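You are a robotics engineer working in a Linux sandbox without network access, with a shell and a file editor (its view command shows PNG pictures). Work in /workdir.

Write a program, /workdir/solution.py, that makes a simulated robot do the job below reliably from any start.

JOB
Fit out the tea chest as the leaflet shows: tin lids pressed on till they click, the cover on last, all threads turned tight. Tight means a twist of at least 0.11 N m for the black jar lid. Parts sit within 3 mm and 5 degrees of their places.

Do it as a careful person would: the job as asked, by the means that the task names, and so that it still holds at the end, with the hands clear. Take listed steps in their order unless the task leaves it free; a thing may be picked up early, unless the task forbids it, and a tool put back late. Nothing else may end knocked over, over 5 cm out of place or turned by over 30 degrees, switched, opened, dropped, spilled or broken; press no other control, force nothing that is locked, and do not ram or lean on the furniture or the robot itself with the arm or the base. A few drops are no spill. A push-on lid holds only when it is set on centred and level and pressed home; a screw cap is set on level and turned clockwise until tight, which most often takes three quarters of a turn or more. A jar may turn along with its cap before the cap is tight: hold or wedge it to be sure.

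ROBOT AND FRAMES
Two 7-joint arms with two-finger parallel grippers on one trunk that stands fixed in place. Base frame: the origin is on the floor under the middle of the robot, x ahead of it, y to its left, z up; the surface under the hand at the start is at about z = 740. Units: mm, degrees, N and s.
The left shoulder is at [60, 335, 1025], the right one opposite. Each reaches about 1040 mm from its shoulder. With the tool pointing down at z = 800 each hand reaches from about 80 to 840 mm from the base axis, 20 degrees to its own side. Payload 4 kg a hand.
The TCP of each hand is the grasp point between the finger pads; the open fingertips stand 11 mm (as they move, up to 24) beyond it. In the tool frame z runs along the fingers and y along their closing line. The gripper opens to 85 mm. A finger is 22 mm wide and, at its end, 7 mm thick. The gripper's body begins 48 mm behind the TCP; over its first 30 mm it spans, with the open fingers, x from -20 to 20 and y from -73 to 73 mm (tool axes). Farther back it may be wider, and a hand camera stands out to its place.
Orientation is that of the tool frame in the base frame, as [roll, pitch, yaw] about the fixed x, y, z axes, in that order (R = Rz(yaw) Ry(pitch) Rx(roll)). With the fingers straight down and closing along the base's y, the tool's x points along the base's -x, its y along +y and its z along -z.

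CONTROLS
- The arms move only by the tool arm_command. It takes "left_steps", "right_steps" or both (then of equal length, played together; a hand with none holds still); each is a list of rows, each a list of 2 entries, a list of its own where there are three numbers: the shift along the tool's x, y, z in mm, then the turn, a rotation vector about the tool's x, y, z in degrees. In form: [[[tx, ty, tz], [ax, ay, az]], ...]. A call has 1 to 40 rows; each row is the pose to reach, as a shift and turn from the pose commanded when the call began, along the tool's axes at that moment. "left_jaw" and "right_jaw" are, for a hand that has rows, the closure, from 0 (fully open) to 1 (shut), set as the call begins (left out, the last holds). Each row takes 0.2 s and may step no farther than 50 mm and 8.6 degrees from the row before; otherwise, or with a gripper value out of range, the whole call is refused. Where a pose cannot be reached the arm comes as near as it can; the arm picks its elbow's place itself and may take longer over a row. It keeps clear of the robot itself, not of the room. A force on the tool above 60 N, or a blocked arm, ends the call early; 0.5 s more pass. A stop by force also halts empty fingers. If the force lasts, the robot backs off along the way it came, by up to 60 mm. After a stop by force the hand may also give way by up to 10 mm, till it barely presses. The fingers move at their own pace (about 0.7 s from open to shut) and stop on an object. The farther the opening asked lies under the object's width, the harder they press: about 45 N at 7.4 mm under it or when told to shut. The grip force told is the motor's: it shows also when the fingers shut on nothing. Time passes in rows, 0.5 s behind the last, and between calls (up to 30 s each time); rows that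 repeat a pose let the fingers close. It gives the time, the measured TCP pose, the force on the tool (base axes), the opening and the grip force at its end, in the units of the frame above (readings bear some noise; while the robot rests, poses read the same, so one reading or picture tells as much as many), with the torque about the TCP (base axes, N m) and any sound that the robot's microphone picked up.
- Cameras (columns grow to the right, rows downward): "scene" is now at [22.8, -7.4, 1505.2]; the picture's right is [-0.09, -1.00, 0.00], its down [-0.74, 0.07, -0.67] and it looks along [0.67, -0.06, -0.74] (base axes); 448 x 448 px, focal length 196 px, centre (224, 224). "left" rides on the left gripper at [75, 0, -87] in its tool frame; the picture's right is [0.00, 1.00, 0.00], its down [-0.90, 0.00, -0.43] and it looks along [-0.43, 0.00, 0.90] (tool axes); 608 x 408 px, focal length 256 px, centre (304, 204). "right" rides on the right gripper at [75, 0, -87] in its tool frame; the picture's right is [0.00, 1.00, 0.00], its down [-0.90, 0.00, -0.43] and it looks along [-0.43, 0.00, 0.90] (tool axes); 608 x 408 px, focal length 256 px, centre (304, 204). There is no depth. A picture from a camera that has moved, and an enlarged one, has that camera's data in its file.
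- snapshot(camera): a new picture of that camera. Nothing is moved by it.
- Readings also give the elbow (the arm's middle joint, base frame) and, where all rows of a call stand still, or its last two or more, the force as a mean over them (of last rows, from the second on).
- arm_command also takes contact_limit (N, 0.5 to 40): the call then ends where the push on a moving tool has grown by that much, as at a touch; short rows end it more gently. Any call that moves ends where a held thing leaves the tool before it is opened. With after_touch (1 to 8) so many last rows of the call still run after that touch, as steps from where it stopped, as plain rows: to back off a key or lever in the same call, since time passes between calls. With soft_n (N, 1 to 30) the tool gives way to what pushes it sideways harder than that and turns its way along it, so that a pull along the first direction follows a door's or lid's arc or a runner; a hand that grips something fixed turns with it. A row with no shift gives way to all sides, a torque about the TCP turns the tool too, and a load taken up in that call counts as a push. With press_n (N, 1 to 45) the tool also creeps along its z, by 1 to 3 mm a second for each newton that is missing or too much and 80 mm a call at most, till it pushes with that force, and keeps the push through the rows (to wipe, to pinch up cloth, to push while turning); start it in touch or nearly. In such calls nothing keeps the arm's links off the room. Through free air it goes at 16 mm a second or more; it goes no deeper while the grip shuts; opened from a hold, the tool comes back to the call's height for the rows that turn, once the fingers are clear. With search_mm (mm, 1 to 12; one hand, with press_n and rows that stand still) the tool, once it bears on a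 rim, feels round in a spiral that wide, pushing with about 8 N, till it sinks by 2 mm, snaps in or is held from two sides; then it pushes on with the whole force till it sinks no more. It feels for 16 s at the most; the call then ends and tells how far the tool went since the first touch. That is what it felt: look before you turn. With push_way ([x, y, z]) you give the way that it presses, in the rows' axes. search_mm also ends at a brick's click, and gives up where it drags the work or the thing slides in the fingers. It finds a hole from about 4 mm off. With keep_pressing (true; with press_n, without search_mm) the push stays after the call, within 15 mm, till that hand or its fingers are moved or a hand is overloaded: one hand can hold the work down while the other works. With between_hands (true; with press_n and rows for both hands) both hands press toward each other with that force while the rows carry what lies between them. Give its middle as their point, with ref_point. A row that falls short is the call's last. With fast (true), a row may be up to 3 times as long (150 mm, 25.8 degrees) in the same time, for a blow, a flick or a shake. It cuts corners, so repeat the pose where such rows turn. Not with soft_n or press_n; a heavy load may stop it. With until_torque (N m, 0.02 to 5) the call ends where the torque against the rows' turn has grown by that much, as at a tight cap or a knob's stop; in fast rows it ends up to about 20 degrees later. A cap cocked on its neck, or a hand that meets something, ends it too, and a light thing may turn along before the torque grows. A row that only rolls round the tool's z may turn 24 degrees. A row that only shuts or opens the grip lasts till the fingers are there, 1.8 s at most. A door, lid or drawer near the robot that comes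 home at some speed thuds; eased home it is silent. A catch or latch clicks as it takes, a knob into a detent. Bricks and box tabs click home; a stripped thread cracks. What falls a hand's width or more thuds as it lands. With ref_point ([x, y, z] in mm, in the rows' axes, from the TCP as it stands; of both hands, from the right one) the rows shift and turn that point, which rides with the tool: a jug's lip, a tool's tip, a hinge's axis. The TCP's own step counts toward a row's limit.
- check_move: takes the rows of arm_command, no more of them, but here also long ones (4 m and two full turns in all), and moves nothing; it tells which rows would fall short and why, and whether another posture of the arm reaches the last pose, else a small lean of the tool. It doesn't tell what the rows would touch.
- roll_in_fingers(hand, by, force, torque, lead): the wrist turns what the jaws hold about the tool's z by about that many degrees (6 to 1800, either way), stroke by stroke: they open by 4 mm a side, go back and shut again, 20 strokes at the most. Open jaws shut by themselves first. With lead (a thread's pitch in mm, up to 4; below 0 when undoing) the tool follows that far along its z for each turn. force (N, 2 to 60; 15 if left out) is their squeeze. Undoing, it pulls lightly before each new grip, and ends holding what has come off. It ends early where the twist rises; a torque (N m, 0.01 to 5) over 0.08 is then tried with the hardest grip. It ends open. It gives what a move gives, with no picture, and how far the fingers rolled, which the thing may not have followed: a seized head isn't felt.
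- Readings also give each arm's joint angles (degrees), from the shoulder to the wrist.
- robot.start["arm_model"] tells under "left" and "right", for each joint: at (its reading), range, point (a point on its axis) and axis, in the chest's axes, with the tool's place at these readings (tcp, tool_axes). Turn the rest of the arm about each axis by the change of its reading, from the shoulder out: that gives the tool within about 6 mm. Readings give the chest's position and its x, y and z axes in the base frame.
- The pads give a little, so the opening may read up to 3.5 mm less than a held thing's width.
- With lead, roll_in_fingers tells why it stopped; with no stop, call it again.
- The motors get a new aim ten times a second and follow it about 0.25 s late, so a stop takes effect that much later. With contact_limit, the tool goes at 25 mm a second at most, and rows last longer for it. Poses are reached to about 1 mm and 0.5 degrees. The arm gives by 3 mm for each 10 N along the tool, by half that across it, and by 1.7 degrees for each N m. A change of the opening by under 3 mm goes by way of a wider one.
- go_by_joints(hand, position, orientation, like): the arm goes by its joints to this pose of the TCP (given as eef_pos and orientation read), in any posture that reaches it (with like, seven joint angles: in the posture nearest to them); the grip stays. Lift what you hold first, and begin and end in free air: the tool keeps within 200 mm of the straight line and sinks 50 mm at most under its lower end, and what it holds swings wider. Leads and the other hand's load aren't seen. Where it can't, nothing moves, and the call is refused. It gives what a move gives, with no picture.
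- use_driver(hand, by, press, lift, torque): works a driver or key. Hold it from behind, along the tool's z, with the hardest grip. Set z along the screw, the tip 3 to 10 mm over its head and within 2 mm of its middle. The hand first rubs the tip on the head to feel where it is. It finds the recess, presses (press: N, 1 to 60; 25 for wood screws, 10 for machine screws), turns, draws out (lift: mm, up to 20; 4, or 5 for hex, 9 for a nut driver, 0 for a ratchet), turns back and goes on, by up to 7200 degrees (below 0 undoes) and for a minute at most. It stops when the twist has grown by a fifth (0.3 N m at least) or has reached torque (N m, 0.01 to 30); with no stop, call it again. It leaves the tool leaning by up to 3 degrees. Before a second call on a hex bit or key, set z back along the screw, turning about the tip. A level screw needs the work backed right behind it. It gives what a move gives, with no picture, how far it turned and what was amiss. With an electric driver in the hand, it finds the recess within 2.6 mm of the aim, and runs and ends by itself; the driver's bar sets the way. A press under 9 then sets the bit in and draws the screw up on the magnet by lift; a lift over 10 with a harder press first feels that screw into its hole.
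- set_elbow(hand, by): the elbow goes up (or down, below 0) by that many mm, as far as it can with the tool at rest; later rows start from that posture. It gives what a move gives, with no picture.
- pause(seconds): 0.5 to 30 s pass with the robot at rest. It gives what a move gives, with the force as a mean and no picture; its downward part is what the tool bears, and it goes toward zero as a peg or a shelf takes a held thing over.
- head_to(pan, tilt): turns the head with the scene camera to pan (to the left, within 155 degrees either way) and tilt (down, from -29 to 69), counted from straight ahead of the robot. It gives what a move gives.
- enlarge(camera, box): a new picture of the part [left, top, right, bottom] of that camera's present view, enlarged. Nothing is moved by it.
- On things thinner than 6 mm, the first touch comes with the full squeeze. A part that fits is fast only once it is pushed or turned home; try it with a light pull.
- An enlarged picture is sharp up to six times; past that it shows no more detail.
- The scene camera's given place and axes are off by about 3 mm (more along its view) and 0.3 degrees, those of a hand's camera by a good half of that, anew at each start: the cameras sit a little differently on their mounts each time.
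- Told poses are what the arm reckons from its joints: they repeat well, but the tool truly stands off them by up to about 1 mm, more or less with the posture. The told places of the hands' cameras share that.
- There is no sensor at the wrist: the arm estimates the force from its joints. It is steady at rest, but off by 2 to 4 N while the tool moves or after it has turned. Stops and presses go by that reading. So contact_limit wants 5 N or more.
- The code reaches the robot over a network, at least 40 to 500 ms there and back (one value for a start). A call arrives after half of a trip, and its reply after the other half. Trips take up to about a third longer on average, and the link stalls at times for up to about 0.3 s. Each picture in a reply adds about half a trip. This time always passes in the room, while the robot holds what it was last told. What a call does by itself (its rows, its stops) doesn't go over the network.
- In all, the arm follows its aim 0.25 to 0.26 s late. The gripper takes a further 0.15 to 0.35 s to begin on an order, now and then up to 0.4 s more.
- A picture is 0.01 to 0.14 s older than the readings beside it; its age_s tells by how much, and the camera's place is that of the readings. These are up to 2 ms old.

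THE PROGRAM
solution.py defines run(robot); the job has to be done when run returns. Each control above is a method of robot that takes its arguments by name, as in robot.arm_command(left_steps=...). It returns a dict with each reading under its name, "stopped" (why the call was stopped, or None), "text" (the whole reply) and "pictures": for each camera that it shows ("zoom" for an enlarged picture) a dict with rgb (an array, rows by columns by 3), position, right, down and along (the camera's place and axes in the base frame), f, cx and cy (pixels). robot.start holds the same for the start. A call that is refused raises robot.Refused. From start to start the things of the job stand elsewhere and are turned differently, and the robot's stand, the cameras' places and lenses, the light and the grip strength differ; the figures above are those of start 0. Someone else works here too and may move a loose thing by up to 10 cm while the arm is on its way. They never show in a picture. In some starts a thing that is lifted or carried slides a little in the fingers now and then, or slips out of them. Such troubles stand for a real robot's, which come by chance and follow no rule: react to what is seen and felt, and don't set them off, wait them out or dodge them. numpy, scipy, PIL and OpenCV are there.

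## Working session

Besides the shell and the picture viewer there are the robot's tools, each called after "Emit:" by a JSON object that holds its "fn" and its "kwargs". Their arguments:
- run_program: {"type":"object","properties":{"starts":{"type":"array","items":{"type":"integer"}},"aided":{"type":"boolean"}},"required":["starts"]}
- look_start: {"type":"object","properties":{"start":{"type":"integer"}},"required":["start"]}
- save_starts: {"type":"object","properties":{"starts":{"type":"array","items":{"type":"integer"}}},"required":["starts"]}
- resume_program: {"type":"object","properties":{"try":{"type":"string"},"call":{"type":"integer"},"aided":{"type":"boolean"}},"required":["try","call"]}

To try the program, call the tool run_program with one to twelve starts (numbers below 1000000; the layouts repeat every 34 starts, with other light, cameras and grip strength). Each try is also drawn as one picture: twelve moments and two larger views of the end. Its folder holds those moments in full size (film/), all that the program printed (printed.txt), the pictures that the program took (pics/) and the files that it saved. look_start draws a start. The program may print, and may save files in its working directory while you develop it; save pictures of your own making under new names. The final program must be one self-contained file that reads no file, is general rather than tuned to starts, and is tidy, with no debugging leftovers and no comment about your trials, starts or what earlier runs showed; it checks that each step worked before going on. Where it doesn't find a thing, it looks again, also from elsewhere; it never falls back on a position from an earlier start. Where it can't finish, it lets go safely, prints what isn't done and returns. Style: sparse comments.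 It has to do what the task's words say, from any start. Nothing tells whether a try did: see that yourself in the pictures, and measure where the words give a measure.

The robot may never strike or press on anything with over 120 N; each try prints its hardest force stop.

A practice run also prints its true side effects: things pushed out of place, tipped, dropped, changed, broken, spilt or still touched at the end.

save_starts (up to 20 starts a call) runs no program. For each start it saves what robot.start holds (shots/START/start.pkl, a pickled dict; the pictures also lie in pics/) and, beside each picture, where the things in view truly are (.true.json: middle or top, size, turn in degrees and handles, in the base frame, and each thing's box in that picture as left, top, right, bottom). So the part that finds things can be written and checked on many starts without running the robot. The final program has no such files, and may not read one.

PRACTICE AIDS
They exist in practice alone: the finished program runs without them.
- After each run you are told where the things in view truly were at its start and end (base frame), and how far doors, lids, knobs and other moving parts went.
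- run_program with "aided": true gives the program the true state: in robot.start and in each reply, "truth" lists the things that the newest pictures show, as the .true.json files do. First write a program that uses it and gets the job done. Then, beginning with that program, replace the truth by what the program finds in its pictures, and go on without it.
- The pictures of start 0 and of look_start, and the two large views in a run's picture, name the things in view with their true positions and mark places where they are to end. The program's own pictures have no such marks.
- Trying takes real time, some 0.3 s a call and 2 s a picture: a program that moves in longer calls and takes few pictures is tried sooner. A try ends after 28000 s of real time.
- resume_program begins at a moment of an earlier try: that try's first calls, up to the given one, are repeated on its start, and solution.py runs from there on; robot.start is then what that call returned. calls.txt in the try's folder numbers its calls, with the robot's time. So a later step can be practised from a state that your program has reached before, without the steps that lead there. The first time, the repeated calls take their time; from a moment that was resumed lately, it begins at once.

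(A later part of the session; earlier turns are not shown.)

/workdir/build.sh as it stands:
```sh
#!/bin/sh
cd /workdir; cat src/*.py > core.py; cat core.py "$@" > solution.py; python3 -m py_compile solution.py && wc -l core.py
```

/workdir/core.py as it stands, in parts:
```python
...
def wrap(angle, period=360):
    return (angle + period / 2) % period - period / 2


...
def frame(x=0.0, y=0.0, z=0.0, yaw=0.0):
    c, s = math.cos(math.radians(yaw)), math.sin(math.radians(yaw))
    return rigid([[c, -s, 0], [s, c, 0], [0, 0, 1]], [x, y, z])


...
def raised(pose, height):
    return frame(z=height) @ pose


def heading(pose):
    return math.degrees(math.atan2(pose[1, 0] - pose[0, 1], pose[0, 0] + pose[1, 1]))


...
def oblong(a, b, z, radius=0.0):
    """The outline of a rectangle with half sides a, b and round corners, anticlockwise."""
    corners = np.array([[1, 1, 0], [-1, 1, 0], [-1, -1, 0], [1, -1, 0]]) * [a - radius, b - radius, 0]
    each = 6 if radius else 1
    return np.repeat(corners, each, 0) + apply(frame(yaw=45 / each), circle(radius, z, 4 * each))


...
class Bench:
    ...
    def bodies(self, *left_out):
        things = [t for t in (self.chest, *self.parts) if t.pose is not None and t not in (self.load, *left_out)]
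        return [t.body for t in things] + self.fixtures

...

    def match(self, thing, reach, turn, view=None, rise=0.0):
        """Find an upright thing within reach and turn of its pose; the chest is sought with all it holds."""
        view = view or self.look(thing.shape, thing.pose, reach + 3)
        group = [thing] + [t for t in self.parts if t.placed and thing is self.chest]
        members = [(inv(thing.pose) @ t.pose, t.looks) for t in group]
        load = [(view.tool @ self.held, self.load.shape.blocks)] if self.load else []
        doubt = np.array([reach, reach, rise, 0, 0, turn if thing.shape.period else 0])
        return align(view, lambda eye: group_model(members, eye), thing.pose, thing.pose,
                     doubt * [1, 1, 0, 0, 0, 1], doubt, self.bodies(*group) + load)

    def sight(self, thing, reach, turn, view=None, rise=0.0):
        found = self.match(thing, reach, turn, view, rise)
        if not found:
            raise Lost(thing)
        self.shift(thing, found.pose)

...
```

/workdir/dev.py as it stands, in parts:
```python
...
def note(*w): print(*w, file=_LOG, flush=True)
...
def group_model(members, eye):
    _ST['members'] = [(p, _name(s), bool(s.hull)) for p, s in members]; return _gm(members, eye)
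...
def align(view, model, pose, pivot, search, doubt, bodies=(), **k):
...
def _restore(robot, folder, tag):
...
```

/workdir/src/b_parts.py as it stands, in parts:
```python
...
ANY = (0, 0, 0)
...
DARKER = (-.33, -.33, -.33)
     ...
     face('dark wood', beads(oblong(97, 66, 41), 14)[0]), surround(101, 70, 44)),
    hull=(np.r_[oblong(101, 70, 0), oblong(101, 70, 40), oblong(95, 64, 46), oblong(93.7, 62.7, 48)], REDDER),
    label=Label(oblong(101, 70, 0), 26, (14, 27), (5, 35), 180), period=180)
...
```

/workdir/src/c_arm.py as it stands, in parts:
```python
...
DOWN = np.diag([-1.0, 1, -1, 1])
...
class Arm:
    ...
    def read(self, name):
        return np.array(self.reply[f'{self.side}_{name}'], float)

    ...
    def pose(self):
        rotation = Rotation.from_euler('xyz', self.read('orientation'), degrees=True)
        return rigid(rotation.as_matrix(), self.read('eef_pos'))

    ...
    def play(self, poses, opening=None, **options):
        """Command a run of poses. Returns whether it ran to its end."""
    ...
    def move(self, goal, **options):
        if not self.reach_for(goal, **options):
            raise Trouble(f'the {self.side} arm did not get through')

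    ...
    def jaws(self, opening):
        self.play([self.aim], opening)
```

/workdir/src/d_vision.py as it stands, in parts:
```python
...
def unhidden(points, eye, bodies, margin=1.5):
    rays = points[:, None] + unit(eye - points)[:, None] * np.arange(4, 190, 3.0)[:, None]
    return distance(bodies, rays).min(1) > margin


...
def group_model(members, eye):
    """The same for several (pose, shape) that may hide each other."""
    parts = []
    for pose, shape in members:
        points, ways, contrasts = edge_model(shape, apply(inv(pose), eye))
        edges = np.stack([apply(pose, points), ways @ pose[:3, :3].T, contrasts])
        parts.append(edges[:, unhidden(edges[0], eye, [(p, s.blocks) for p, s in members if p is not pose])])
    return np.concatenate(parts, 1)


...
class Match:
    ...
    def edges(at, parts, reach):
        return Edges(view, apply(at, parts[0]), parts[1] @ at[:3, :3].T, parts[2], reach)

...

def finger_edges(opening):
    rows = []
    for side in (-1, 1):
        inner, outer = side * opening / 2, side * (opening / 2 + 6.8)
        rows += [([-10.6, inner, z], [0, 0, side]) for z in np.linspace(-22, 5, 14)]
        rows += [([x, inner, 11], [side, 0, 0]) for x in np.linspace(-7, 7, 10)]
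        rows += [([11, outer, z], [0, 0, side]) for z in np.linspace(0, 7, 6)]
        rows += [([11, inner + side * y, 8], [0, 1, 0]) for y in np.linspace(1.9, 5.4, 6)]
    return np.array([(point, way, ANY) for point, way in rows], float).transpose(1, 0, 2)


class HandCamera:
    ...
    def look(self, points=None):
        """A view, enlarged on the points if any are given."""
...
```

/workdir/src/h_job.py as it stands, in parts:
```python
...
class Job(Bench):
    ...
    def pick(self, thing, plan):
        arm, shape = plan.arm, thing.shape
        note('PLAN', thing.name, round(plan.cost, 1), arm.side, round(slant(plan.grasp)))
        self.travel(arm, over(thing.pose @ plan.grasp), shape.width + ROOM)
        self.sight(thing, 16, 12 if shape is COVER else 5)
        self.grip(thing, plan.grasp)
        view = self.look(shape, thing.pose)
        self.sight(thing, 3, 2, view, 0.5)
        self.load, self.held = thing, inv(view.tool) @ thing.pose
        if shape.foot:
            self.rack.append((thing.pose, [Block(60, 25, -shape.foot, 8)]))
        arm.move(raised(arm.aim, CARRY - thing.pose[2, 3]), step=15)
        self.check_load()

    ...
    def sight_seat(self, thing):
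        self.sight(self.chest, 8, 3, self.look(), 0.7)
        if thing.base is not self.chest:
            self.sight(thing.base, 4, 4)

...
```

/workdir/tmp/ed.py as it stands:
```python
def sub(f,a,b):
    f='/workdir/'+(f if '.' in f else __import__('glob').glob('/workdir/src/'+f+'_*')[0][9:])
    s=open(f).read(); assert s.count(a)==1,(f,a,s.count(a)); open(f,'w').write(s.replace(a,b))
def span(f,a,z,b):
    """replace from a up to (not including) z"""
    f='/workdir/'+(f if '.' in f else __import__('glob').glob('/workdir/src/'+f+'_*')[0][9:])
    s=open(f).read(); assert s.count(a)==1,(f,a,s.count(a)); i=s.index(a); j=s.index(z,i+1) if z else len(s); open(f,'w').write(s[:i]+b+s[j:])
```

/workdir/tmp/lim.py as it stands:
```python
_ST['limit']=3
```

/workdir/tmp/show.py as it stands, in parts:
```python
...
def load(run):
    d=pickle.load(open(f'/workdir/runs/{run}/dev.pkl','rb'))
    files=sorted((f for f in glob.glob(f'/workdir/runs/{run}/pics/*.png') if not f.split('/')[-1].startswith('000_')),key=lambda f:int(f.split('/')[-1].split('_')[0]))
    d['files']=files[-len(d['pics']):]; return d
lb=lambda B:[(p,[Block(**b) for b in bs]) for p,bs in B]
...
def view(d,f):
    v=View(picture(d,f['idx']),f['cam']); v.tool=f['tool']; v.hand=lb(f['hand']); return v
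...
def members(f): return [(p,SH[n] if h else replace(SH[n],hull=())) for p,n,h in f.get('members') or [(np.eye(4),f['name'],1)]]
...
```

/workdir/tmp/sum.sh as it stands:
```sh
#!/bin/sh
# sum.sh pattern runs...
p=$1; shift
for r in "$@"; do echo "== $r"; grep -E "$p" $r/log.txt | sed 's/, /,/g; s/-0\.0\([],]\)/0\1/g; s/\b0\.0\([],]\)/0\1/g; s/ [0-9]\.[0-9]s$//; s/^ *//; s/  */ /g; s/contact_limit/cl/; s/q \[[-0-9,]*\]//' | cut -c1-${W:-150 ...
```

View /workdir/tmp/m.png

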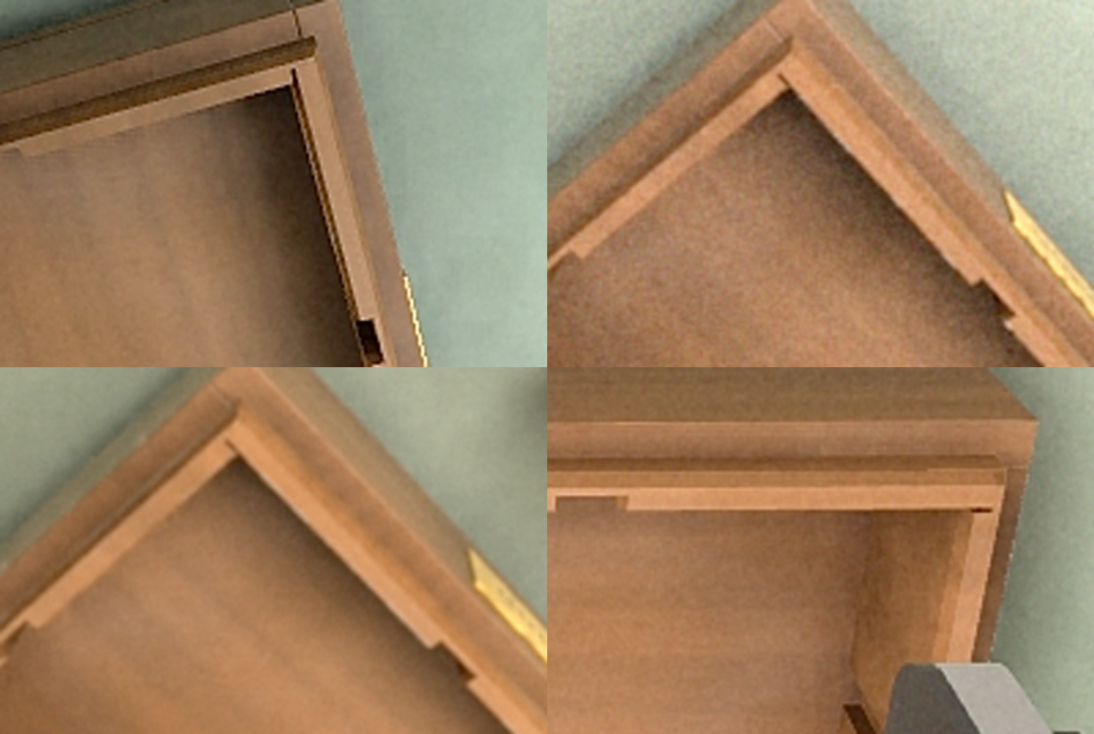

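```bash
cd /workdir && cat > tmp/e.py <<'EOF'
from ed import *
sub('b',"""    hull=(np.r_[oblong(101, 70, 0), oblong(101, 70, 40), oblong(95, 64, 46)""","""    loops=((oblong(90.3, 59.3, 47.8), DARKER), (oblong(89, 58, 10), ANY),
           *((oblong(4.4, 18, 0)[:, [0, 2, 1]] + [x, y, 28], ANY) for x in (-31, 31) for y in (-58, 58))),
    hull=(np.r_[oblong(101, 70, 0), oblong(101, 70, 40), oblong(95, 64, 46)""")
sub('d',"""        parts.append(edges[:, unhidden(edges[0], eye, [(p, s.blocks) for p, s in members if p is not pose])])
""","""        others = [(p, s.blocks) for p, s in members if p is not pose]
        parts.append(edges[:, unhidden(edges[0], eye, others) & unhidden(edges[0], eye, [(pose, shape.blocks)], -2.5)])
""")
sub('d',"def finger_edges",'''def match_upright(view, members, pose, reach, turn, bodies):
    """Find a group of upright things within reach and turn of a pose, at its height."""
    found = align(view, lambda eye: group_model(members, eye), pose, pose,
                  np.array([reach, reach, 0, 0, 0, turn]), np.array([reach, reach, 3, 0, 0, turn]), bodies)
    # A lens that is a little off makes things seem shifted along the camera's axis.
    axis = view.pose[:3, 2]
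    found.pose = frame(*axis * (pose - found.pose)[2, 3] / axis[2]) @ found.pose
    return found


def finger_edges''')
span('g',"        doubt = np.array","        if not found:",'''        return match_upright(view, members, thing.pose, reach, thing.shape.period and turn, self.bodies(*group) + load)

    def sight(self, thing, reach, turn, view=None):
        found = self.match(thing, reach, turn, view)
''')
sub('g',"def match(self, thing, reach, turn, view=None, rise=0.0)","def match(self, thing, reach, turn, view=None)")
import re
f='/workdir/src/h_job.py'; s=open(f).read(); s=re.sub(r', rise=[0-9.]+','',s).replace('view, 0.5)','view)').replace('self.look(), 0.7)','self.look())'); open(f,'w').write(s)
EOF
cd tmp && python3 e.py && cd .. && ./build.sh dev.py tmp/lim.py && cat > tmp/ev.py <<'EOF'
"""ev.py name-regex runs... : redo the logged upright fits with the current code"""
from show import *
import re,collections,time
np.set_printoptions(suppress=True,linewidth=200)
TN={'strainer':'strainer basket','cover':'chest cover'}
def tname(n):
    w=n.split()
    return TN.get(n) or ('short divider' if 'short' in n else f'{w[0]} tea tin' if w[-1]=='tin' else f'{w[0]} tin lid' if w[-1]=='lid' and len(w)==2 else n)
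def truth(d,f):
    T=[t for t in d['pics'][f['idx']].get('truth') or [] if t['name']==tname(f['name'])]
    return min(T,key=lambda t:norm(t['centre'][:2]-f['out'][:2,3])) if T else None
if __name__=='__main__':
  R=collections.defaultdict(list)
  for run in sys.argv[2:]:
    run=run.split('/')[-1]; d=load(run)
    for i,f in enumerate(d['fits']):
        if f.get('members') and re.search(sys.argv[1],f['name']):
            t=truth(d,f); v=view(d,f)
            p=f['pose'].copy(); low=p[2,3]<745
            if low: p[2,3]=740
            t0=time.time(); m=match_upright(v,members(f),p,f['search'][0],f['search'][5],lb(f['bodies'])); dt=time.time()-t0
            e=norm(t['centre'][:2]-m.pose[:2,3]) if t else np.nan
            key=f['name'].split()[-1]+('cap' if 'black' in f['name'] else '')+('' if low else '+')+str(min(len(f['members']),4))
            R[key].append((e,m.share,dt))
            if e>1.9 or m.share<.6: print(run,i,f['name'],len(f['members']),round(e,1),round(m.share,2),m.count)
  for k,r in R.items():
    r=np.array(r); print(k,len(r),'err',np.nanpercentile(r[:,0],[50,90]).round(1),'share',np.percentile(r[:,1],[0,10,50]).round(2),'t',r[:,2].max().round(1))
EOF
cd tmp && python3 ev.py . ../runs/012_*
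```

```text
1349 core.py
012_start0 20 left short divider 1 2.2 0.95 204
012_start0 56 tea chest 7 3.2 0.28 968
012_start0 59 tea chest 7 6.3 0.29 1022
012_start0 62 tea chest 7 8.0 0.29 954
012_start3 2 tea chest 1 1.9 0.77 618
012_start3 55 tea chest 7 2.0 0.83 987
012_start3 59 tea chest 7 1.0 0.59 1031
012_start5 132 tea chest 15 0.6 0.59 803
012_start5 133 red lid 1 0.4 0.56 84
012_start5 139 tea chest 15 1.0 0.59 585
012_start5 141 tea chest 16 1.2 0.54 508
chest1 23 err [0.9 1.5] share [0.69 0.72 0.79] t 0.9
divider+1 39 err [0.7 1. ] share [0.62 0.84 0.95] t 0.2
chest2 6 err [1.  1.4] share [0.72 0.73 0.84] t 0.4
chest3 6 err [1.  1.4] share [0.73 0.75 0.83] t 0.4
chest4 48 err [1.1 1.8] share [0.28 0.59 0.76] t 0.6
jar1 12 err [0.8 1.1] share [0.77 0.85 0.9 ] t 0.2
jar+1 6 err [1.1 1.3] share [1. 1. 1.] t 0.0
cup1 9 err [0.2 1. ] share [0.88 0.88 0.96] t 0.1
cup+1 5 err [0.8 1.2] share [0.94 0.94 0.96] t 0.1
lidcap1 9 err [nan nan] share [0.86 0.9  0.95] t 0.1
lidcap+1 15 err [nan nan] share [0.76 0.84 0.97] t 0.0
strainer1 6 err [0.6 1.1] share [0.96 0.96 0.97] t 0.1
strainer+1 2 err [0.9 0.9] share [0.97 0.97 0.98] t 0.1
tin1 24 err [0.7 1.4] share [0.82 0.86 0.92] t 0.1
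tin+1 9 err [0.4 1.1] share [0.98 0.98 1.  ] t 0.0
lid1 13 err [0.7 1. ] share [0.84 0.87 0.93] t 0.1
lid+1 4 err [1.  1.4] share [0.56 0.61 0.77] t 0.0
cover1 1 err [1. 1.] share [0.66 0.66 0.66] t 0.2
numpy/lib/_nanfunctions_impl.py:1406: RuntimeWarning: All-NaN slice encountered
  return _nanquantile_unchecked(
```

```bash
cd /workdir && W=330 tmp/sum.sh 'CHECKPOINT screw|roll_in' runs/012_start0 runs/012_start3 runs/012_start5;  W=250 tmp/sum.sh 'press_n|PRESSED|LOWERED|RESULT' runs/012_start5; ls runs/012_start5; cat runs/012_start5/printed.txt | tail -5 | cut -c1-300
```

```text
== runs/012_start0
CHECKPOINT screw call 150
#151 t319.4 r roll_in_fingers 0 {'by': 900,'torque': 0.16,'lead': 3} [545.4,61.7,824.3] F [0.6,-0.1,1.4] w 64.0 0.0  fingers rolled: 350.0 strokes: 5 stopped: the twist at the wrist rose to the torque asked for
CHECKPOINT screw call 171
#172 t362.5 l roll_in_fingers 0 {'by': 900,'torque': 0.16,'lead': 3} [547.3,59.3,823.7] F [-0.8,2.0,0] w 64.7 0.1  fingers rolled: 2.0 strokes: 2 stopped: the twist at the wrist rose to the torque asked for
CHECKPOINT screw call 200
#201 t426.3 r roll_in_fingers 0 {'by': 900,'torque': 0.16,'lead': 3} [547.6,60.6,824.7] F [0.6,-0.4,2.2] w 64.0 0.1  fingers rolled: 3.0 strokes: 2 stopped: the twist at the wrist rose to the torque asked for
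== runs/012_start3
CHECKPOINT screw call 137
#138 t261.5 l roll_in_fingers 0 {'by': 900,'torque': 0.16,'lead': 3} [666.0,62.9,822.8] F [0.6,0.6,0.1] w 65.2 0.1  fingers rolled: 349.0 strokes: 4 stopped: the twist at the wrist rose to the torque asked for
== runs/012_start5
CHECKPOINT screw call 137
#138 t259.3 r roll_in_fingers 0 {'by': 900,'torque': 0.16,'lead': 3} [569.0,0,825.1] F [-0.2,-4.6,-0.8] w 64.4 0.0  fingers rolled: 362.0 strokes: 4 stopped: the twist at the wrist rose to the torque asked for
== runs/012_start5
LOWERED 0.4 [-0.3 -0.8 0.4 -0.2 0. -0.2]
RESULT long divider [ 0.5 0.7 0.4 0. -0. 179.8]
LOWERED 0.6 [ 0.1 0.3 0.6 0.2 -0.2 0.2]
RESULT left short divider [ -0.3 -0.3 0.8 0. -0. -179.6]
LOWERED 0.3 [-0.5 0.4 0.3 0.1 0. 0.1]
RESULT right short divider [ 0.6 -0.6 0.6 -0. 0. 180. ]
LOWERED 0.4 [ 0.6 0.4 0.4 0. -0.2 0.2]
RESULT honey jar [ 0.4 0.6 -0.9 0. -0. 0.2]
LOWERED 0.8 [ 0.3 -0.2 0.8 -0.1 -0.1 -0.1]
RESULT drip cup [ 0.4 0.2 0.8 -0. -0. 119.9]
LOWERED 0.7 [ 0.2 0.1 5.4 -0.1 -0.1 -0.2]
RESULT black jar lid [ -0.1 -0.1 4.9 -0. 0. 104.8]
RESULT black jar lid [ -0.6 0.1 1.7 -0. 0. 104.8]
LOWERED -1.7 [ 0.1 -0.1 -1.7 -0.1 0. -0. ]
RESULT strainer [ -0.2 -0.2 -0.4 0. 0. -60. ]
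LOWERED 0.6 [0.2 0.1 0.6 0. 0. 0.3]
RESULT yellow tin [ 0.2 -0.1 -0.4 0. -0. 0.3]
LOWERED -0.8 [-0.1 -0.3 -0.8 -0.2 0.1 0.1]
RESULT blue tin [ 0.2 -0.1 -0.8 0. 0. 0.1]
LOWERED -0.1 [ 0.3 0.3 -0.1 -0. 0.1 0.3]
RESULT red tin [ 0.3 0.2 -0.4 0. -0. 0.3]
LOWERED 0.4 [-0.3 0.8 0.4 -0.1 -0. 0.1]
RESULT green tin [-0.3 0.6 -0.2 0. -0. 0.1]
LOWERED -3.9 [ 0.4 -0.5 0.1 -0.1 0.2 0.2]
#277 t485.9 r 8 {'press_n': 10,'push_way': [2.490840396646823e-19,0.0034906514152236376,0.9999939076577904]} [569.7,62.3,823.6] F [3.1,-0.6,10.6] w 50.1 36.8 
PRESSED [ -0.2 0.8 0. 0.1 -0.1 120.2]
#278 t488.1 r 8 {'press_n': 20,'push_way': [-2.314135457534229e-19,-0.001745328365898323,0.9999984769132878]} [570.1,62.7,823.2] F [0.7,-1.3,19.8] w 50.1 36.2 
PRESSED [ -0.6 1.3 -0.4 0.2 -0.2 120.2]
#279 t490.4 r 8 {'press_n': 30,'push_way': [0.0017453283658983097,-0.0034906460986588493,0.9999923845803573]} [571.2,64.1,820.2] F [-1.8,-3.5,29.5] w 49.7 35.9 
PRESSED [ -2.1 2.5 -3.4 0.4 -0.3 120.2]
#280 t492.6 r 8 {'press_n': 40,'push_way': [0.0017453283658983088,-0.006981249664896891,0.9999741076557991]} [571.6,64.2,818.8] F [-4.8,-4.9,39.4] w 49.7 35.9 
PRESSED [ -2.2 2.9 -4.8 0.5 -0.5 120.2]
RESULT yellow lid [ -0.1 2.8 -0.6 -0. -0. 120.2]
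LOWERED -4.4 [ 0.4 0.5 -0.4 0.1 -0. -0.6]
#301 t529.5 r 8 {'press_n': 10,'push_way': [-0.17708474031958335,-0.00515321260636918,0.9841821168593643]} [629.1,-60.9,824.7] F [-0.5,-0.3,8.4] w 50.4 29.2 
PRESSED [-0.5 1.1 -0.6 0.4 0. 59.5]
#302 t531.8 r 8 {'press_n': 20,'push_way': [-0.1788022151163497,1.1265717384076067e-16,0.9838850379335418]} [630.3,-60.8,820.3] F [-4.2,-0.5,19.0] w 50.1 29.2 
PRESSED [-0.7 2.4 -5. 0.8 -0. 59.4]
#303 t534.0 r 8 {'press_n': 30,'push_way': [-0.18051914525056006,0.005149944646795287,0.9835579882590261]} [630.6,-60.7,817.1] F [-6.2,-3.8,27.0] w 49.7 35.9 
PRESSED [-0.7 2.7 -8.2 0.8 -0.1 59.6]
#304 t536.3 r 8 {'press_n': 40,'push_way': [-0.18223552549214753,0.005148287133070915,0.9832414293489655]} [631.0,-60.2,810.2] F [-11.3,-7.5,39.7] w 49.7 35.2 
PRESSED [ -1.4 3.3 -15.1 1.3 0. 59.8]
RESULT blue lid [-1.8 1.4 -0.6 0. -0. 59.8]
LOWERED -5.7 [ 0.5 0.4 -1.7 -0.4 -0.1 0. ]
#326 t570.8 r 8 {'press_n': 10,'push_way': [0.012169648335482133,-0.004402817926666602,0.9999162539201447]} [631.6,0,823.1] F [-2.0,0.8,10.2] w 50.4 29.9 
PRESSED [-0.6 1.1 -1.8 0. -0.5 90.1]
#327 t573.1 r 8 {'press_n': 20,'push_way': [0.006981260297961552,-0.00174528583347719,0.9999741076557991]} [632.1,0.3,819.4] F [-2.6,-2.4,18.8] w 50.4 29.9 
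PRESSED [-1. 1.7 -5.5 0.3 -0.5 90. ]
#328 t575.4 r 8 {'press_n': 30,'push_way': [0.0069812602979615525,0.003490566350510936,0.9999695385116514]} [632.7,0.7,809.3] F [-5.7,-5.2,28.9] w 50.4 35.4 
PRESSED [ -1.4 2.4 -15.6 0.3 -0.6 89.8]
#329 t577.6 r 8 {'press_n': 40,'push_way': [0.00523596383141958,0.003490603566237719,0.9999801999887297]} [632.8,0.8,809.2] F [-10.0,-7.9,39.8] w 50.4 36.7 
PRESSED [ -1.4 2.5 -15.7 0.3 -0.8 89.8]
LOWERED -5.2 [ 0.4 -0.6 -1.2 -0.1 0.1 -0. ]
#361 t624.5 l 8 {'press_n': 10,'push_way': [0.0017453283658983084,-0.00174532570761188,0.9999969538288952]} [631.2,60.2,822.8] F [-2.0,1.6,9.7] w 50.1 36.7 
PRESSED [ 1.4 0.6 -1.2 -0. -0.1 60. ]
#362 t626.8 l 8 {'press_n': 20,'push_way': [3.411540046014741e-20,-0.0034906514152236385,0.9999939076577904]} [632.3,60.4,822.0] F [-4.4,2.0,20.1] w 50.1 36.0 
PRESSED [ 1.3 1.8 -2. 0.2 -0.3 60.1]
#363 t629.0 l 8 {'press_n': 30,'push_way': [-0.0017453283658983108,-0.0087265222071037,0.9999604000354536]} [632.6,60.1,817.7] F [-7.2,4.2,28.9] w 50.1 35.5 
PRESSED [ 1.6 2.1 -6.3 0.3 -0.3 60. ]
#364 t631.2 l 8 {'press_n': 40,'push_way': [-0.0034906514152237313,-0.008726482333333398,0.9999558309539396]} [633.4,60.5,809.4] F [-8.7,4.6,39.9] w 49.7 36.0 
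PRESSED [ 1.1 2.8 -14.6 0.1 -0.1 60. ]
calls.txt
dev.pkl
film
film.png
log.txt
pics
printed.txt
solution.py
 _ST['troubles'] > _ST.get('limit', 99): raise RuntimeError('too many troubles')
                                               ^^^^^^^^^^^^^^^^^^^^^^^^^^^^^^^^^^^^^^^
RuntimeError: too many troubles
```

```bash
cd /workdir && python3 - <<'EOF'
import pickle,collections,glob
C=collections.Counter()
for run in glob.glob('/workdir/runs/012_*'):
  d=pickle.load(open(run+'/dev.pkl','rb'))
  for i,(n,kw,r) in enumerate(d['calls']):
    for l in r['text'].split('\n'):
        if n!='enlarge' and n!='snapshot' and not l.startswith(('clock','left','right','chest','head','stopped','fingers','strokes')): print(run[-7:],i+1,l[:200],[k for k in r if 'ound' in k or 'heard' in k])
EOF
W=200 tmp/sum.sh '#(275|276|299|300|324|325|359|360) ' runs/012_start5; python3 tmp/show.py 012_start5 109 110 112
```

```text
_start5 276 heard: snap ['heard']
_start5 281 heard: pop ['heard']
_start5 300 heard: snap ['heard']
_start5 325 heard: snap ['heard']
_start5 360 heard: snap ['heard']
== runs/012_start5
#275 t480.9 r 7 [568.8,62.3,838.9] F [-2.7,-0.3,-1.0] w 50.1 36.6 
#276 t483.6 r 10 {'cl': 8} [569.5,62.0,823.7] F [2.8,-0.5,1.3] w 50.1 36.5  heard: snap TOUCH
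#299 t524.3 r 10 [628.4,-61.3,839.5] F [-2.1,0.8,-1.5] w 50.4 29.3 
#300 t527.2 r 10 {'cl': 8} [628.7,-61.1,824.9] F [0.8,0,0.9] w 50.4 29.1  heard: snap TOUCH
#324 t566.0 r 10 [630.5,-1.1,839.2] F [0.7,0,2.8] w 50.4 30.6 
#325 t568.6 r 10 {'cl': 8} [631.1,-0.2,823.2] F [-0.7,0.5,4.4] w 50.4 30.3  heard: snap
#359 t619.2 l 10 [630.8,61.4,839.0] F [-0.9,0.4,0] w 50.1 36.9 
#360 t622.2 l 10 {'cl': 8} [630.7,60.9,822.8] F [1.0,0.8,0.3] w 50.1 36.5  heard: snap TOUCH
```

View /workdir/tmp/m.png

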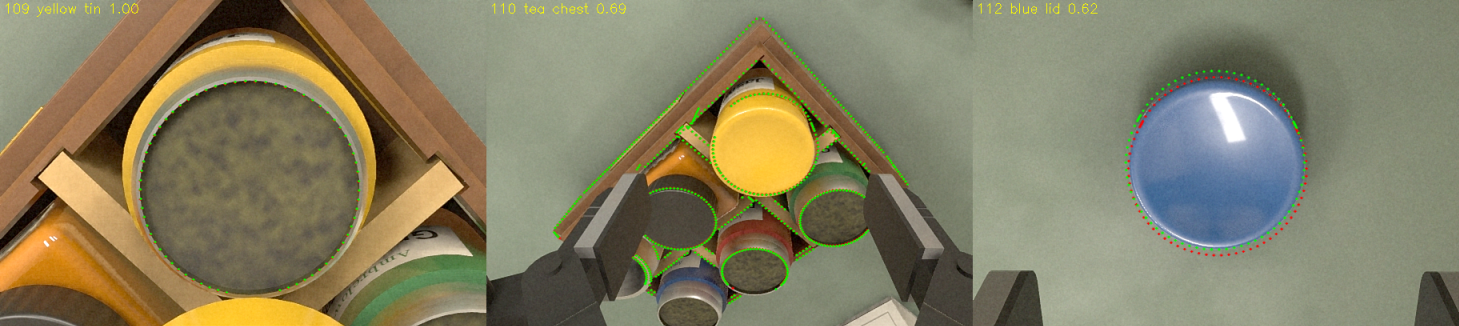

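```bash
cd /workdir && cat > tmp/x.py <<'EOF'
def _run(robot):
    job=_restore(robot,'012_start0','screw'); arm=job.arm; cap=job.by['black jar lid']
    def tr():
        r=robot.snapshot(camera=arm.side); return [(t['name'][:5],t['centre'],t['yaw']) for t in r['truth'] if t['name'] in('tea chest','honey jar','black jar lid')]
    note('X',arm.read('torque'),tr())
    arm.reply=robot.roll_in_fingers(hand=arm.side,by=900,torque=0.05,lead=3); arm.aim=arm.pose
    note('X',arm.read('torque'),tr())
    arm.reply=robot.roll_in_fingers(hand=arm.side,by=60,torque=0.13,lead=3); arm.aim=arm.pose
    note('X',arm.read('torque'),tr())
    arm.jaws(34); note('X grip',arm.read('torque'))
    for k in range(8):
        arm.move(arm.aim@frame(yaw=1.5)); note('X',k,arm.read('torque'),arm.read('force'),tr())
    arm.play([arm.aim]*5,press_n=12)
    arm.move(raised(arm.aim,-4))
    for k in range(10):
        arm.move(arm.aim@frame(yaw=3)); note('X p',k,arm.read('torque'),arm.read('force'),tr(),arm.reply.get('heard'))
EOF
./build.sh dev.py tmp/x.py; sed -n 149,152p runs/012_start0/calls.txt | cut -c1-100
```

```text
1349 core.py
149 276.2 s enlarge
150 277.8 s arm_command
151 319.4 s roll_in_fingers
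152 321.1 s arm_command
```

Emit:
{"fn": "resume_program", "kwargs": {"try": "012_start0", "call": 150, "aided": true}}

```text
start 0: the program ran to its end; ended at 365 s after 44 calls; force stops 0; side effects: honey jar is still touched; honey lid is still touched; picture: runs/013_start0/film.png
truly, at the start (base frame, mm): tea chest middle [553.0, 33.0, 764.0], turned -170.0 degrees; long divider middle [555.0, 240.0, 767.0], turned -79.0 degrees; short divider middle [514.0, 232.0, 767.0], turned -79.0 degrees; short divider middle [472.0, 224.0, 767.0], turned -79.0 degrees; green tea tin middle [548.0, -240.0, 770.0], turned -38.0 degrees; red tea tin middle [666.0, -448.0, 770.0], turned -82.0 degrees; blue tea tin middle [444.0, -568.0, 770.0], turned -2.0 degrees; yellow tea tin middle [738.0, -32.0, 770.0], turned 173.0 degrees; honey jar middle [660.0, -188.0, 770.0], turned 66.0 degrees; drip cup middle [606.0, 494.0, 765.0], turned -166.0 degrees; strainer basket middle [615.0, 405.0, 762.0], turned -80.0 degrees; chest cover middle [780.0, 214.0, 774.0], turned 110.0 degrees; green tin lid middle [437.0, -147.0, 747.0], turned -105.0 degrees; red tin lid middle [535.0, -355.0, 747.0], turned 54.0 degrees; blue tin lid middle [670.0, -304.0, 747.0], turned 28.0 degrees; yellow tin lid middle [446.0, -388.0, 747.0], turned -19.0 degrees
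truly, at the end (base frame, mm): tea chest middle [551.0, 33.0, 764.0], turned -175.0 degrees; long divider middle [551.0, 32.0, 769.0], turned 5.0 degrees; short divider middle [582.0, 36.0, 769.0], turned -85.0 degrees; short divider middle [520.0, 30.0, 769.0], turned -85.0 degrees; green tea tin middle [548.0, -240.0, 770.0], turned -38.0 degrees; blue tea tin middle [444.0, -568.0, 770.0], turned -2.0 degrees; yellow tea tin middle [738.0, -32.0, 770.0], turned 173.0 degrees; honey jar middle [548.0, 63.0, 780.0], turned 178.0 degrees; drip cup middle [487.0, 59.0, 775.0], turned 109.0 degrees; strainer basket middle [615.0, 405.0, 762.0], turned -80.0 degrees; chest cover middle [780.0, 214.0, 774.0], turned 110.0 degrees; green tin lid middle [437.0, -147.0, 747.0], turned -105.0 degrees; red tin lid middle [535.0, -355.0, 747.0], turned 54.0 degrees; blue tin lid middle [670.0, -304.0, 747.0], turned 28.0 degrees; black jar lid middle [548.0, 63.0, 807.0], turned -170.0 degrees; slotted holder middle [514.0, 232.0, 748.0], turned -79.0 degrees
```

```bash
cd /workdir && r=$(ls -d runs/* | tail -1); W=230 tmp/sum.sh '^X|roll_in|Error' $r
```

```text
== runs/013_start0
X [-0.04 0.09 0.07] [('tea c',[553.0,33.0,764.0],-170.0),('honey',[548.0,63.0,780.0],-169.0)]
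#202 t320.7 r roll_in_fingers 0 {'by': 900,'torque': 0.05,'lead': 3} [546.4,63.2,825.3] F [1.4,-1.1,0.7] w 64.0 0.0  fingers rolled: 343.0 strokes: 5 stopped: the twist at the wrist rose to the torque asked for
X [0.04 0.18 0.1 ] [('tea c',[553.0,33.0,764.0],-170.0),('honey',[547.0,63.0,780.0],-174.0)]
#204 t334.3 r roll_in_fingers 0 {'by': 60,'torque': 0.13,'lead': 3} [546.6,63.7,825.4] F [0.3,-0.6,1.2] w 64.0 0.2  fingers rolled: 2.0 strokes: 2 stopped: the twist at the wrist rose to the torque asked for
X [-0.06 0.23 -0.14] [('tea c',[553.0,33.0,764.0],-170.0),('honey',[548.0,63.0,780.0],-172.0)]
X grip [-0.13 0.29 -0.17]
X 0 [-0.19 0. -0.11] [-0.8 -0.1 0.6] [('tea c',[553.0,33.0,764.0],-170.0),('honey',[548.0,63.0,780.0],-173.0)]
X 1 [-0.29 0.17 -0.1 ] [ 0.7 1. -0.3] [('tea c',[553.0,33.0,764.0],-170.0),('honey',[548.0,63.0,780.0],-175.0)]
X 2 [-0.21 0.19 0.01] [0.3 0.9 0.1] [('tea c',[553.0,33.0,764.0],-170.0),('honey',[548.0,63.0,780.0],-176.0)]
X 3 [-0.15 0.1 0.35] [-0.4 -0.7 2.6] [('tea c',[553.0,33.0,764.0],-170.0),('honey',[548.0,63.0,780.0],-177.0)]
X 4 [-0.08 0.15 0.61] [ 0.4 -1.6 0.8] [('tea c',[553.0,33.0,764.0],-170.0),('honey',[548.0,63.0,780.0],-178.0)]
X 5 [-0.14 0.22 0.77] [ 0.8 -1.2 -0.2] [('tea c',[553.0,33.0,764.0],-171.0),('honey',[548.0,63.0,780.0],-178.0)]
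X 6 [-0.34 0.18 0.66] [ 0.5 0. -0.5] [('tea c',[552.0,32.0,764.0],-173.0),('honey',[548.0,62.0,780.0],-180.0)]
X 7 [-0.35 0.15 0.63] [ 0.2 -0.4 0.2] [('tea c',[552.0,32.0,764.0],-174.0),('honey',[548.0,62.0,780.0],179.0)]
X p 0 [-0.67 0.36 0.59] [-2.9 -4.6 16.7] [('tea c',[552.0,32.0,764.0],-174.0),('honey',[549.0,62.0,780.0],179.0)] None
X p 1 [-0.33 0.17 0.7 ] [-1. -5.7 15.1] [('tea c',[552.0,32.0,764.0],-174.0),('honey',[549.0,62.0,780.0],179.0)] None
X p 2 [-0.22 -0.15 0.53] [-3.1 -4.6 16.1] [('tea c',[552.0,32.0,764.0],-174.0),('honey',[549.0,62.0,780.0],179.0)] None
X p 3 [-0.31 0.04 0.57] [-1.1 -3.2 14.3] [('tea c',[552.0,32.0,764.0],-174.0),('honey',[549.0,62.0,780.0],179.0)] None
X p 4 [-0.33 0.03 0.51] [ 0.7 -3.4 13.4] [('tea c',[552.0,32.0,764.0],-174.0),('honey',[549.0,62.0,780.0],179.0)] None
X p 5 [-0.18 0.01 0.42] [ 1.1 -3.3 12.1] [('tea c',[552.0,32.0,764.0],-174.0),('honey',[549.0,62.0,780.0],179.0)] None
X p 6 [-0.32 0.25 0.83] [ 1.2 -2.7 12.8] [('tea c',[552.0,32.0,764.0],-174.0),('honey',[549.0,62.0,780.0],179.0)] None
X p 7 [0.07 0.01 0.86] [ 0.2 -4. 13.5] [('tea c',[552.0,32.0,764.0],-174.0),('honey',[549.0,63.0,780.0],178.0)] None
X p 8 [-0.06 -0.01 1.06] [ 2.5 -4. 11.3] [('tea c',[551.0,33.0,764.0],-175.0),('honey',[548.0,63.0,780.0],178.0)] None
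X p 9 [0.09 0.07 0.9 ] [ 1.6 -5.8 9.3] [('tea c',[551.0,33.0,764.0],-175.0),('honey',[548.0,63.0,780.0],178.0)] None
```

```bash
cd /workdir && grep -c heard runs/013_start0/log.txt; cat > tmp/x.py <<'EOF'
def _run(robot):
    job=_restore(robot,'012_start0','screw'); arm=job.arm; cap=job.by['black jar lid']
    def tr():
        r=robot.snapshot(camera=arm.side); return [(t['name'][:5],t['centre'],t['yaw']) for t in r['truth'] if t['name'] in('tea chest','honey jar') or 'jar' in t['name'] or 'hon' in t['name']]
    note('X',[t['name'] for t in robot.snapshot(camera=arm.side)['truth']])
    first=arm.aim
    def turned(pose,a): return cap.pose@frame(z=-a/120,yaw=-a)@inv(cap.pose)@pose
    for k in range(6):
        t0=arm.read('torque')[2]
        ok=arm.play([turned(first,a) for a in np.arange(3,91,3)],until_torque=0.3)
        note('X',k,ok,round(wrap(heading(first@DOWN)-heading(arm.pose@DOWN)),1),t0,arm.read('torque'),arm.read('force'),tr(),arm.reply['stopped'])
        if not ok:
            arm.move(turned(arm.aim,-7)); note('X back',arm.read('torque'),tr())
            t0=arm.read('torque')[2]; s=arm.aim
            ok=arm.play([turned(s,a) for a in np.arange(1,15)],until_torque=0.3)
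            note('X again',ok,round(wrap(heading(s@DOWN)-heading(arm.pose@DOWN)),1),arm.read('torque'),tr())
            arm.move(turned(arm.aim,-7)); note('X back',arm.read('torque'),tr())
            arm.jaws(52); note('X open',tr())
            break
        arm.jaws(52); first=raised(first,-.75); arm.move(first); arm.jaws(34)
EOF
./build.sh dev.py tmp/x.py
```

```text
0
1349 core.py
```

Emit:
{"fn": "resume_program", "kwargs": {"try": "012_start0", "call": 150, "aided": true}}

```text
start 0: the program ran to its end; ended at 290 s after 11 calls; force stops 0; side effects: none; picture: runs/014_start0/film.png
truly, at the start (base frame, mm): tea chest middle [553.0, 33.0, 764.0], turned -170.0 degrees; long divider middle [555.0, 240.0, 767.0], turned -79.0 degrees; short divider middle [514.0, 232.0, 767.0], turned -79.0 degrees; short divider middle [472.0, 224.0, 767.0], turned -79.0 degrees; green tea tin middle [548.0, -240.0, 770.0], turned -38.0 degrees; red tea tin middle [666.0, -448.0, 770.0], turned -82.0 degrees; blue tea tin middle [444.0, -568.0, 770.0], turned -2.0 degrees; yellow tea tin middle [738.0, -32.0, 770.0], turned 173.0 degrees; honey jar middle [660.0, -188.0, 770.0], turned 66.0 degrees; drip cup middle [606.0, 494.0, 765.0], turned -166.0 degrees; strainer basket middle [615.0, 405.0, 762.0], turned -80.0 degrees; chest cover middle [780.0, 214.0, 774.0], turned 110.0 degrees; green tin lid middle [437.0, -147.0, 747.0], turned -105.0 degrees; red tin lid middle [535.0, -355.0, 747.0], turned 54.0 degrees; blue tin lid middle [670.0, -304.0, 747.0], turned 28.0 degrees; yellow tin lid middle [446.0, -388.0, 747.0], turned -19.0 degrees
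truly, at the end (base frame, mm): tea chest middle [553.0, 33.0, 764.0], turned -170.0 degrees; long divider middle [554.0, 32.0, 769.0], turned 10.0 degrees; short divider middle [584.0, 38.0, 769.0], turned -80.0 degrees; short divider middle [523.0, 27.0, 769.0], turned -80.0 degrees; green tea tin middle [548.0, -240.0, 770.0], turned -38.0 degrees; yellow tea tin middle [738.0, -32.0, 770.0], turned 173.0 degrees; honey jar middle [548.0, 62.0, 780.0], turned -165.0 degrees; drip cup middle [487.0, 54.0, 775.0], turned 113.0 degrees; strainer basket middle [615.0, 405.0, 762.0], turned -80.0 degrees; chest cover middle [780.0, 214.0, 774.0], turned 110.0 degrees; green tin lid middle [437.0, -147.0, 747.0], turned -105.0 degrees; red tin lid middle [535.0, -355.0, 747.0], turned 54.0 degrees; blue tin lid middle [670.0, -304.0, 747.0], turned 28.0 degrees; yellow tin lid middle [446.0, -388.0, 747.0], turned -19.0 degrees; black jar lid middle [548.0, 62.0, 811.0], turned -166.0 degrees; slotted holder middle [514.0, 232.0, 748.0], turned -79.0 degrees
```

```bash
cd /workdir && r=$(ls -d runs/* | tail -1); W=330 tmp/sum.sh '^X|roll_in|Error|heard' $r
```

```text
== runs/014_start0
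X ['tea chest','long divider','short divider','short divider','green tea tin','yellow tea tin','honey jar','drip cup','strainer basket','chest cover','green tin lid','red tin lid','blue tin lid','yellow tin lid','black jar lid','slotted holder']
X 0 False 9.2 0.07 [ 0.05 -0.16 0.17] [-1.4 1. -0.3] [('tea c',[553.0,33.0,764.0],-170.0),('honey',[548.0,62.0,780.0],-171.0),('black',[548.0,62.0,812.0],-166.0)] stopped in row 5 (right hand): the torque grew by the amount asked; the commanded pose is now the measured one
X back [-0.15 -0.02 0.09] [('tea c',[553.0,33.0,764.0],-170.0),('honey',[548.0,63.0,780.0],-165.0),('black',[548.0,63.0,812.0],-159.0)]
X again True 13.9 [ 0.2 -0.02 -0.01] [('tea c',[553.0,33.0,764.0],-170.0),('honey',[549.0,62.0,780.0],-169.0),('black',[549.0,62.0,811.0],-173.0)]
X back [ 0. 0.5 -0.02] [('tea c',[553.0,33.0,764.0],-170.0),('honey',[548.0,62.0,780.0],-165.0),('black',[548.0,62.0,811.0],-166.0)]
X open [('tea c',[553.0,33.0,764.0],-170.0),('honey',[548.0,62.0,780.0],-165.0),('black',[548.0,62.0,811.0],-166.0)]
```

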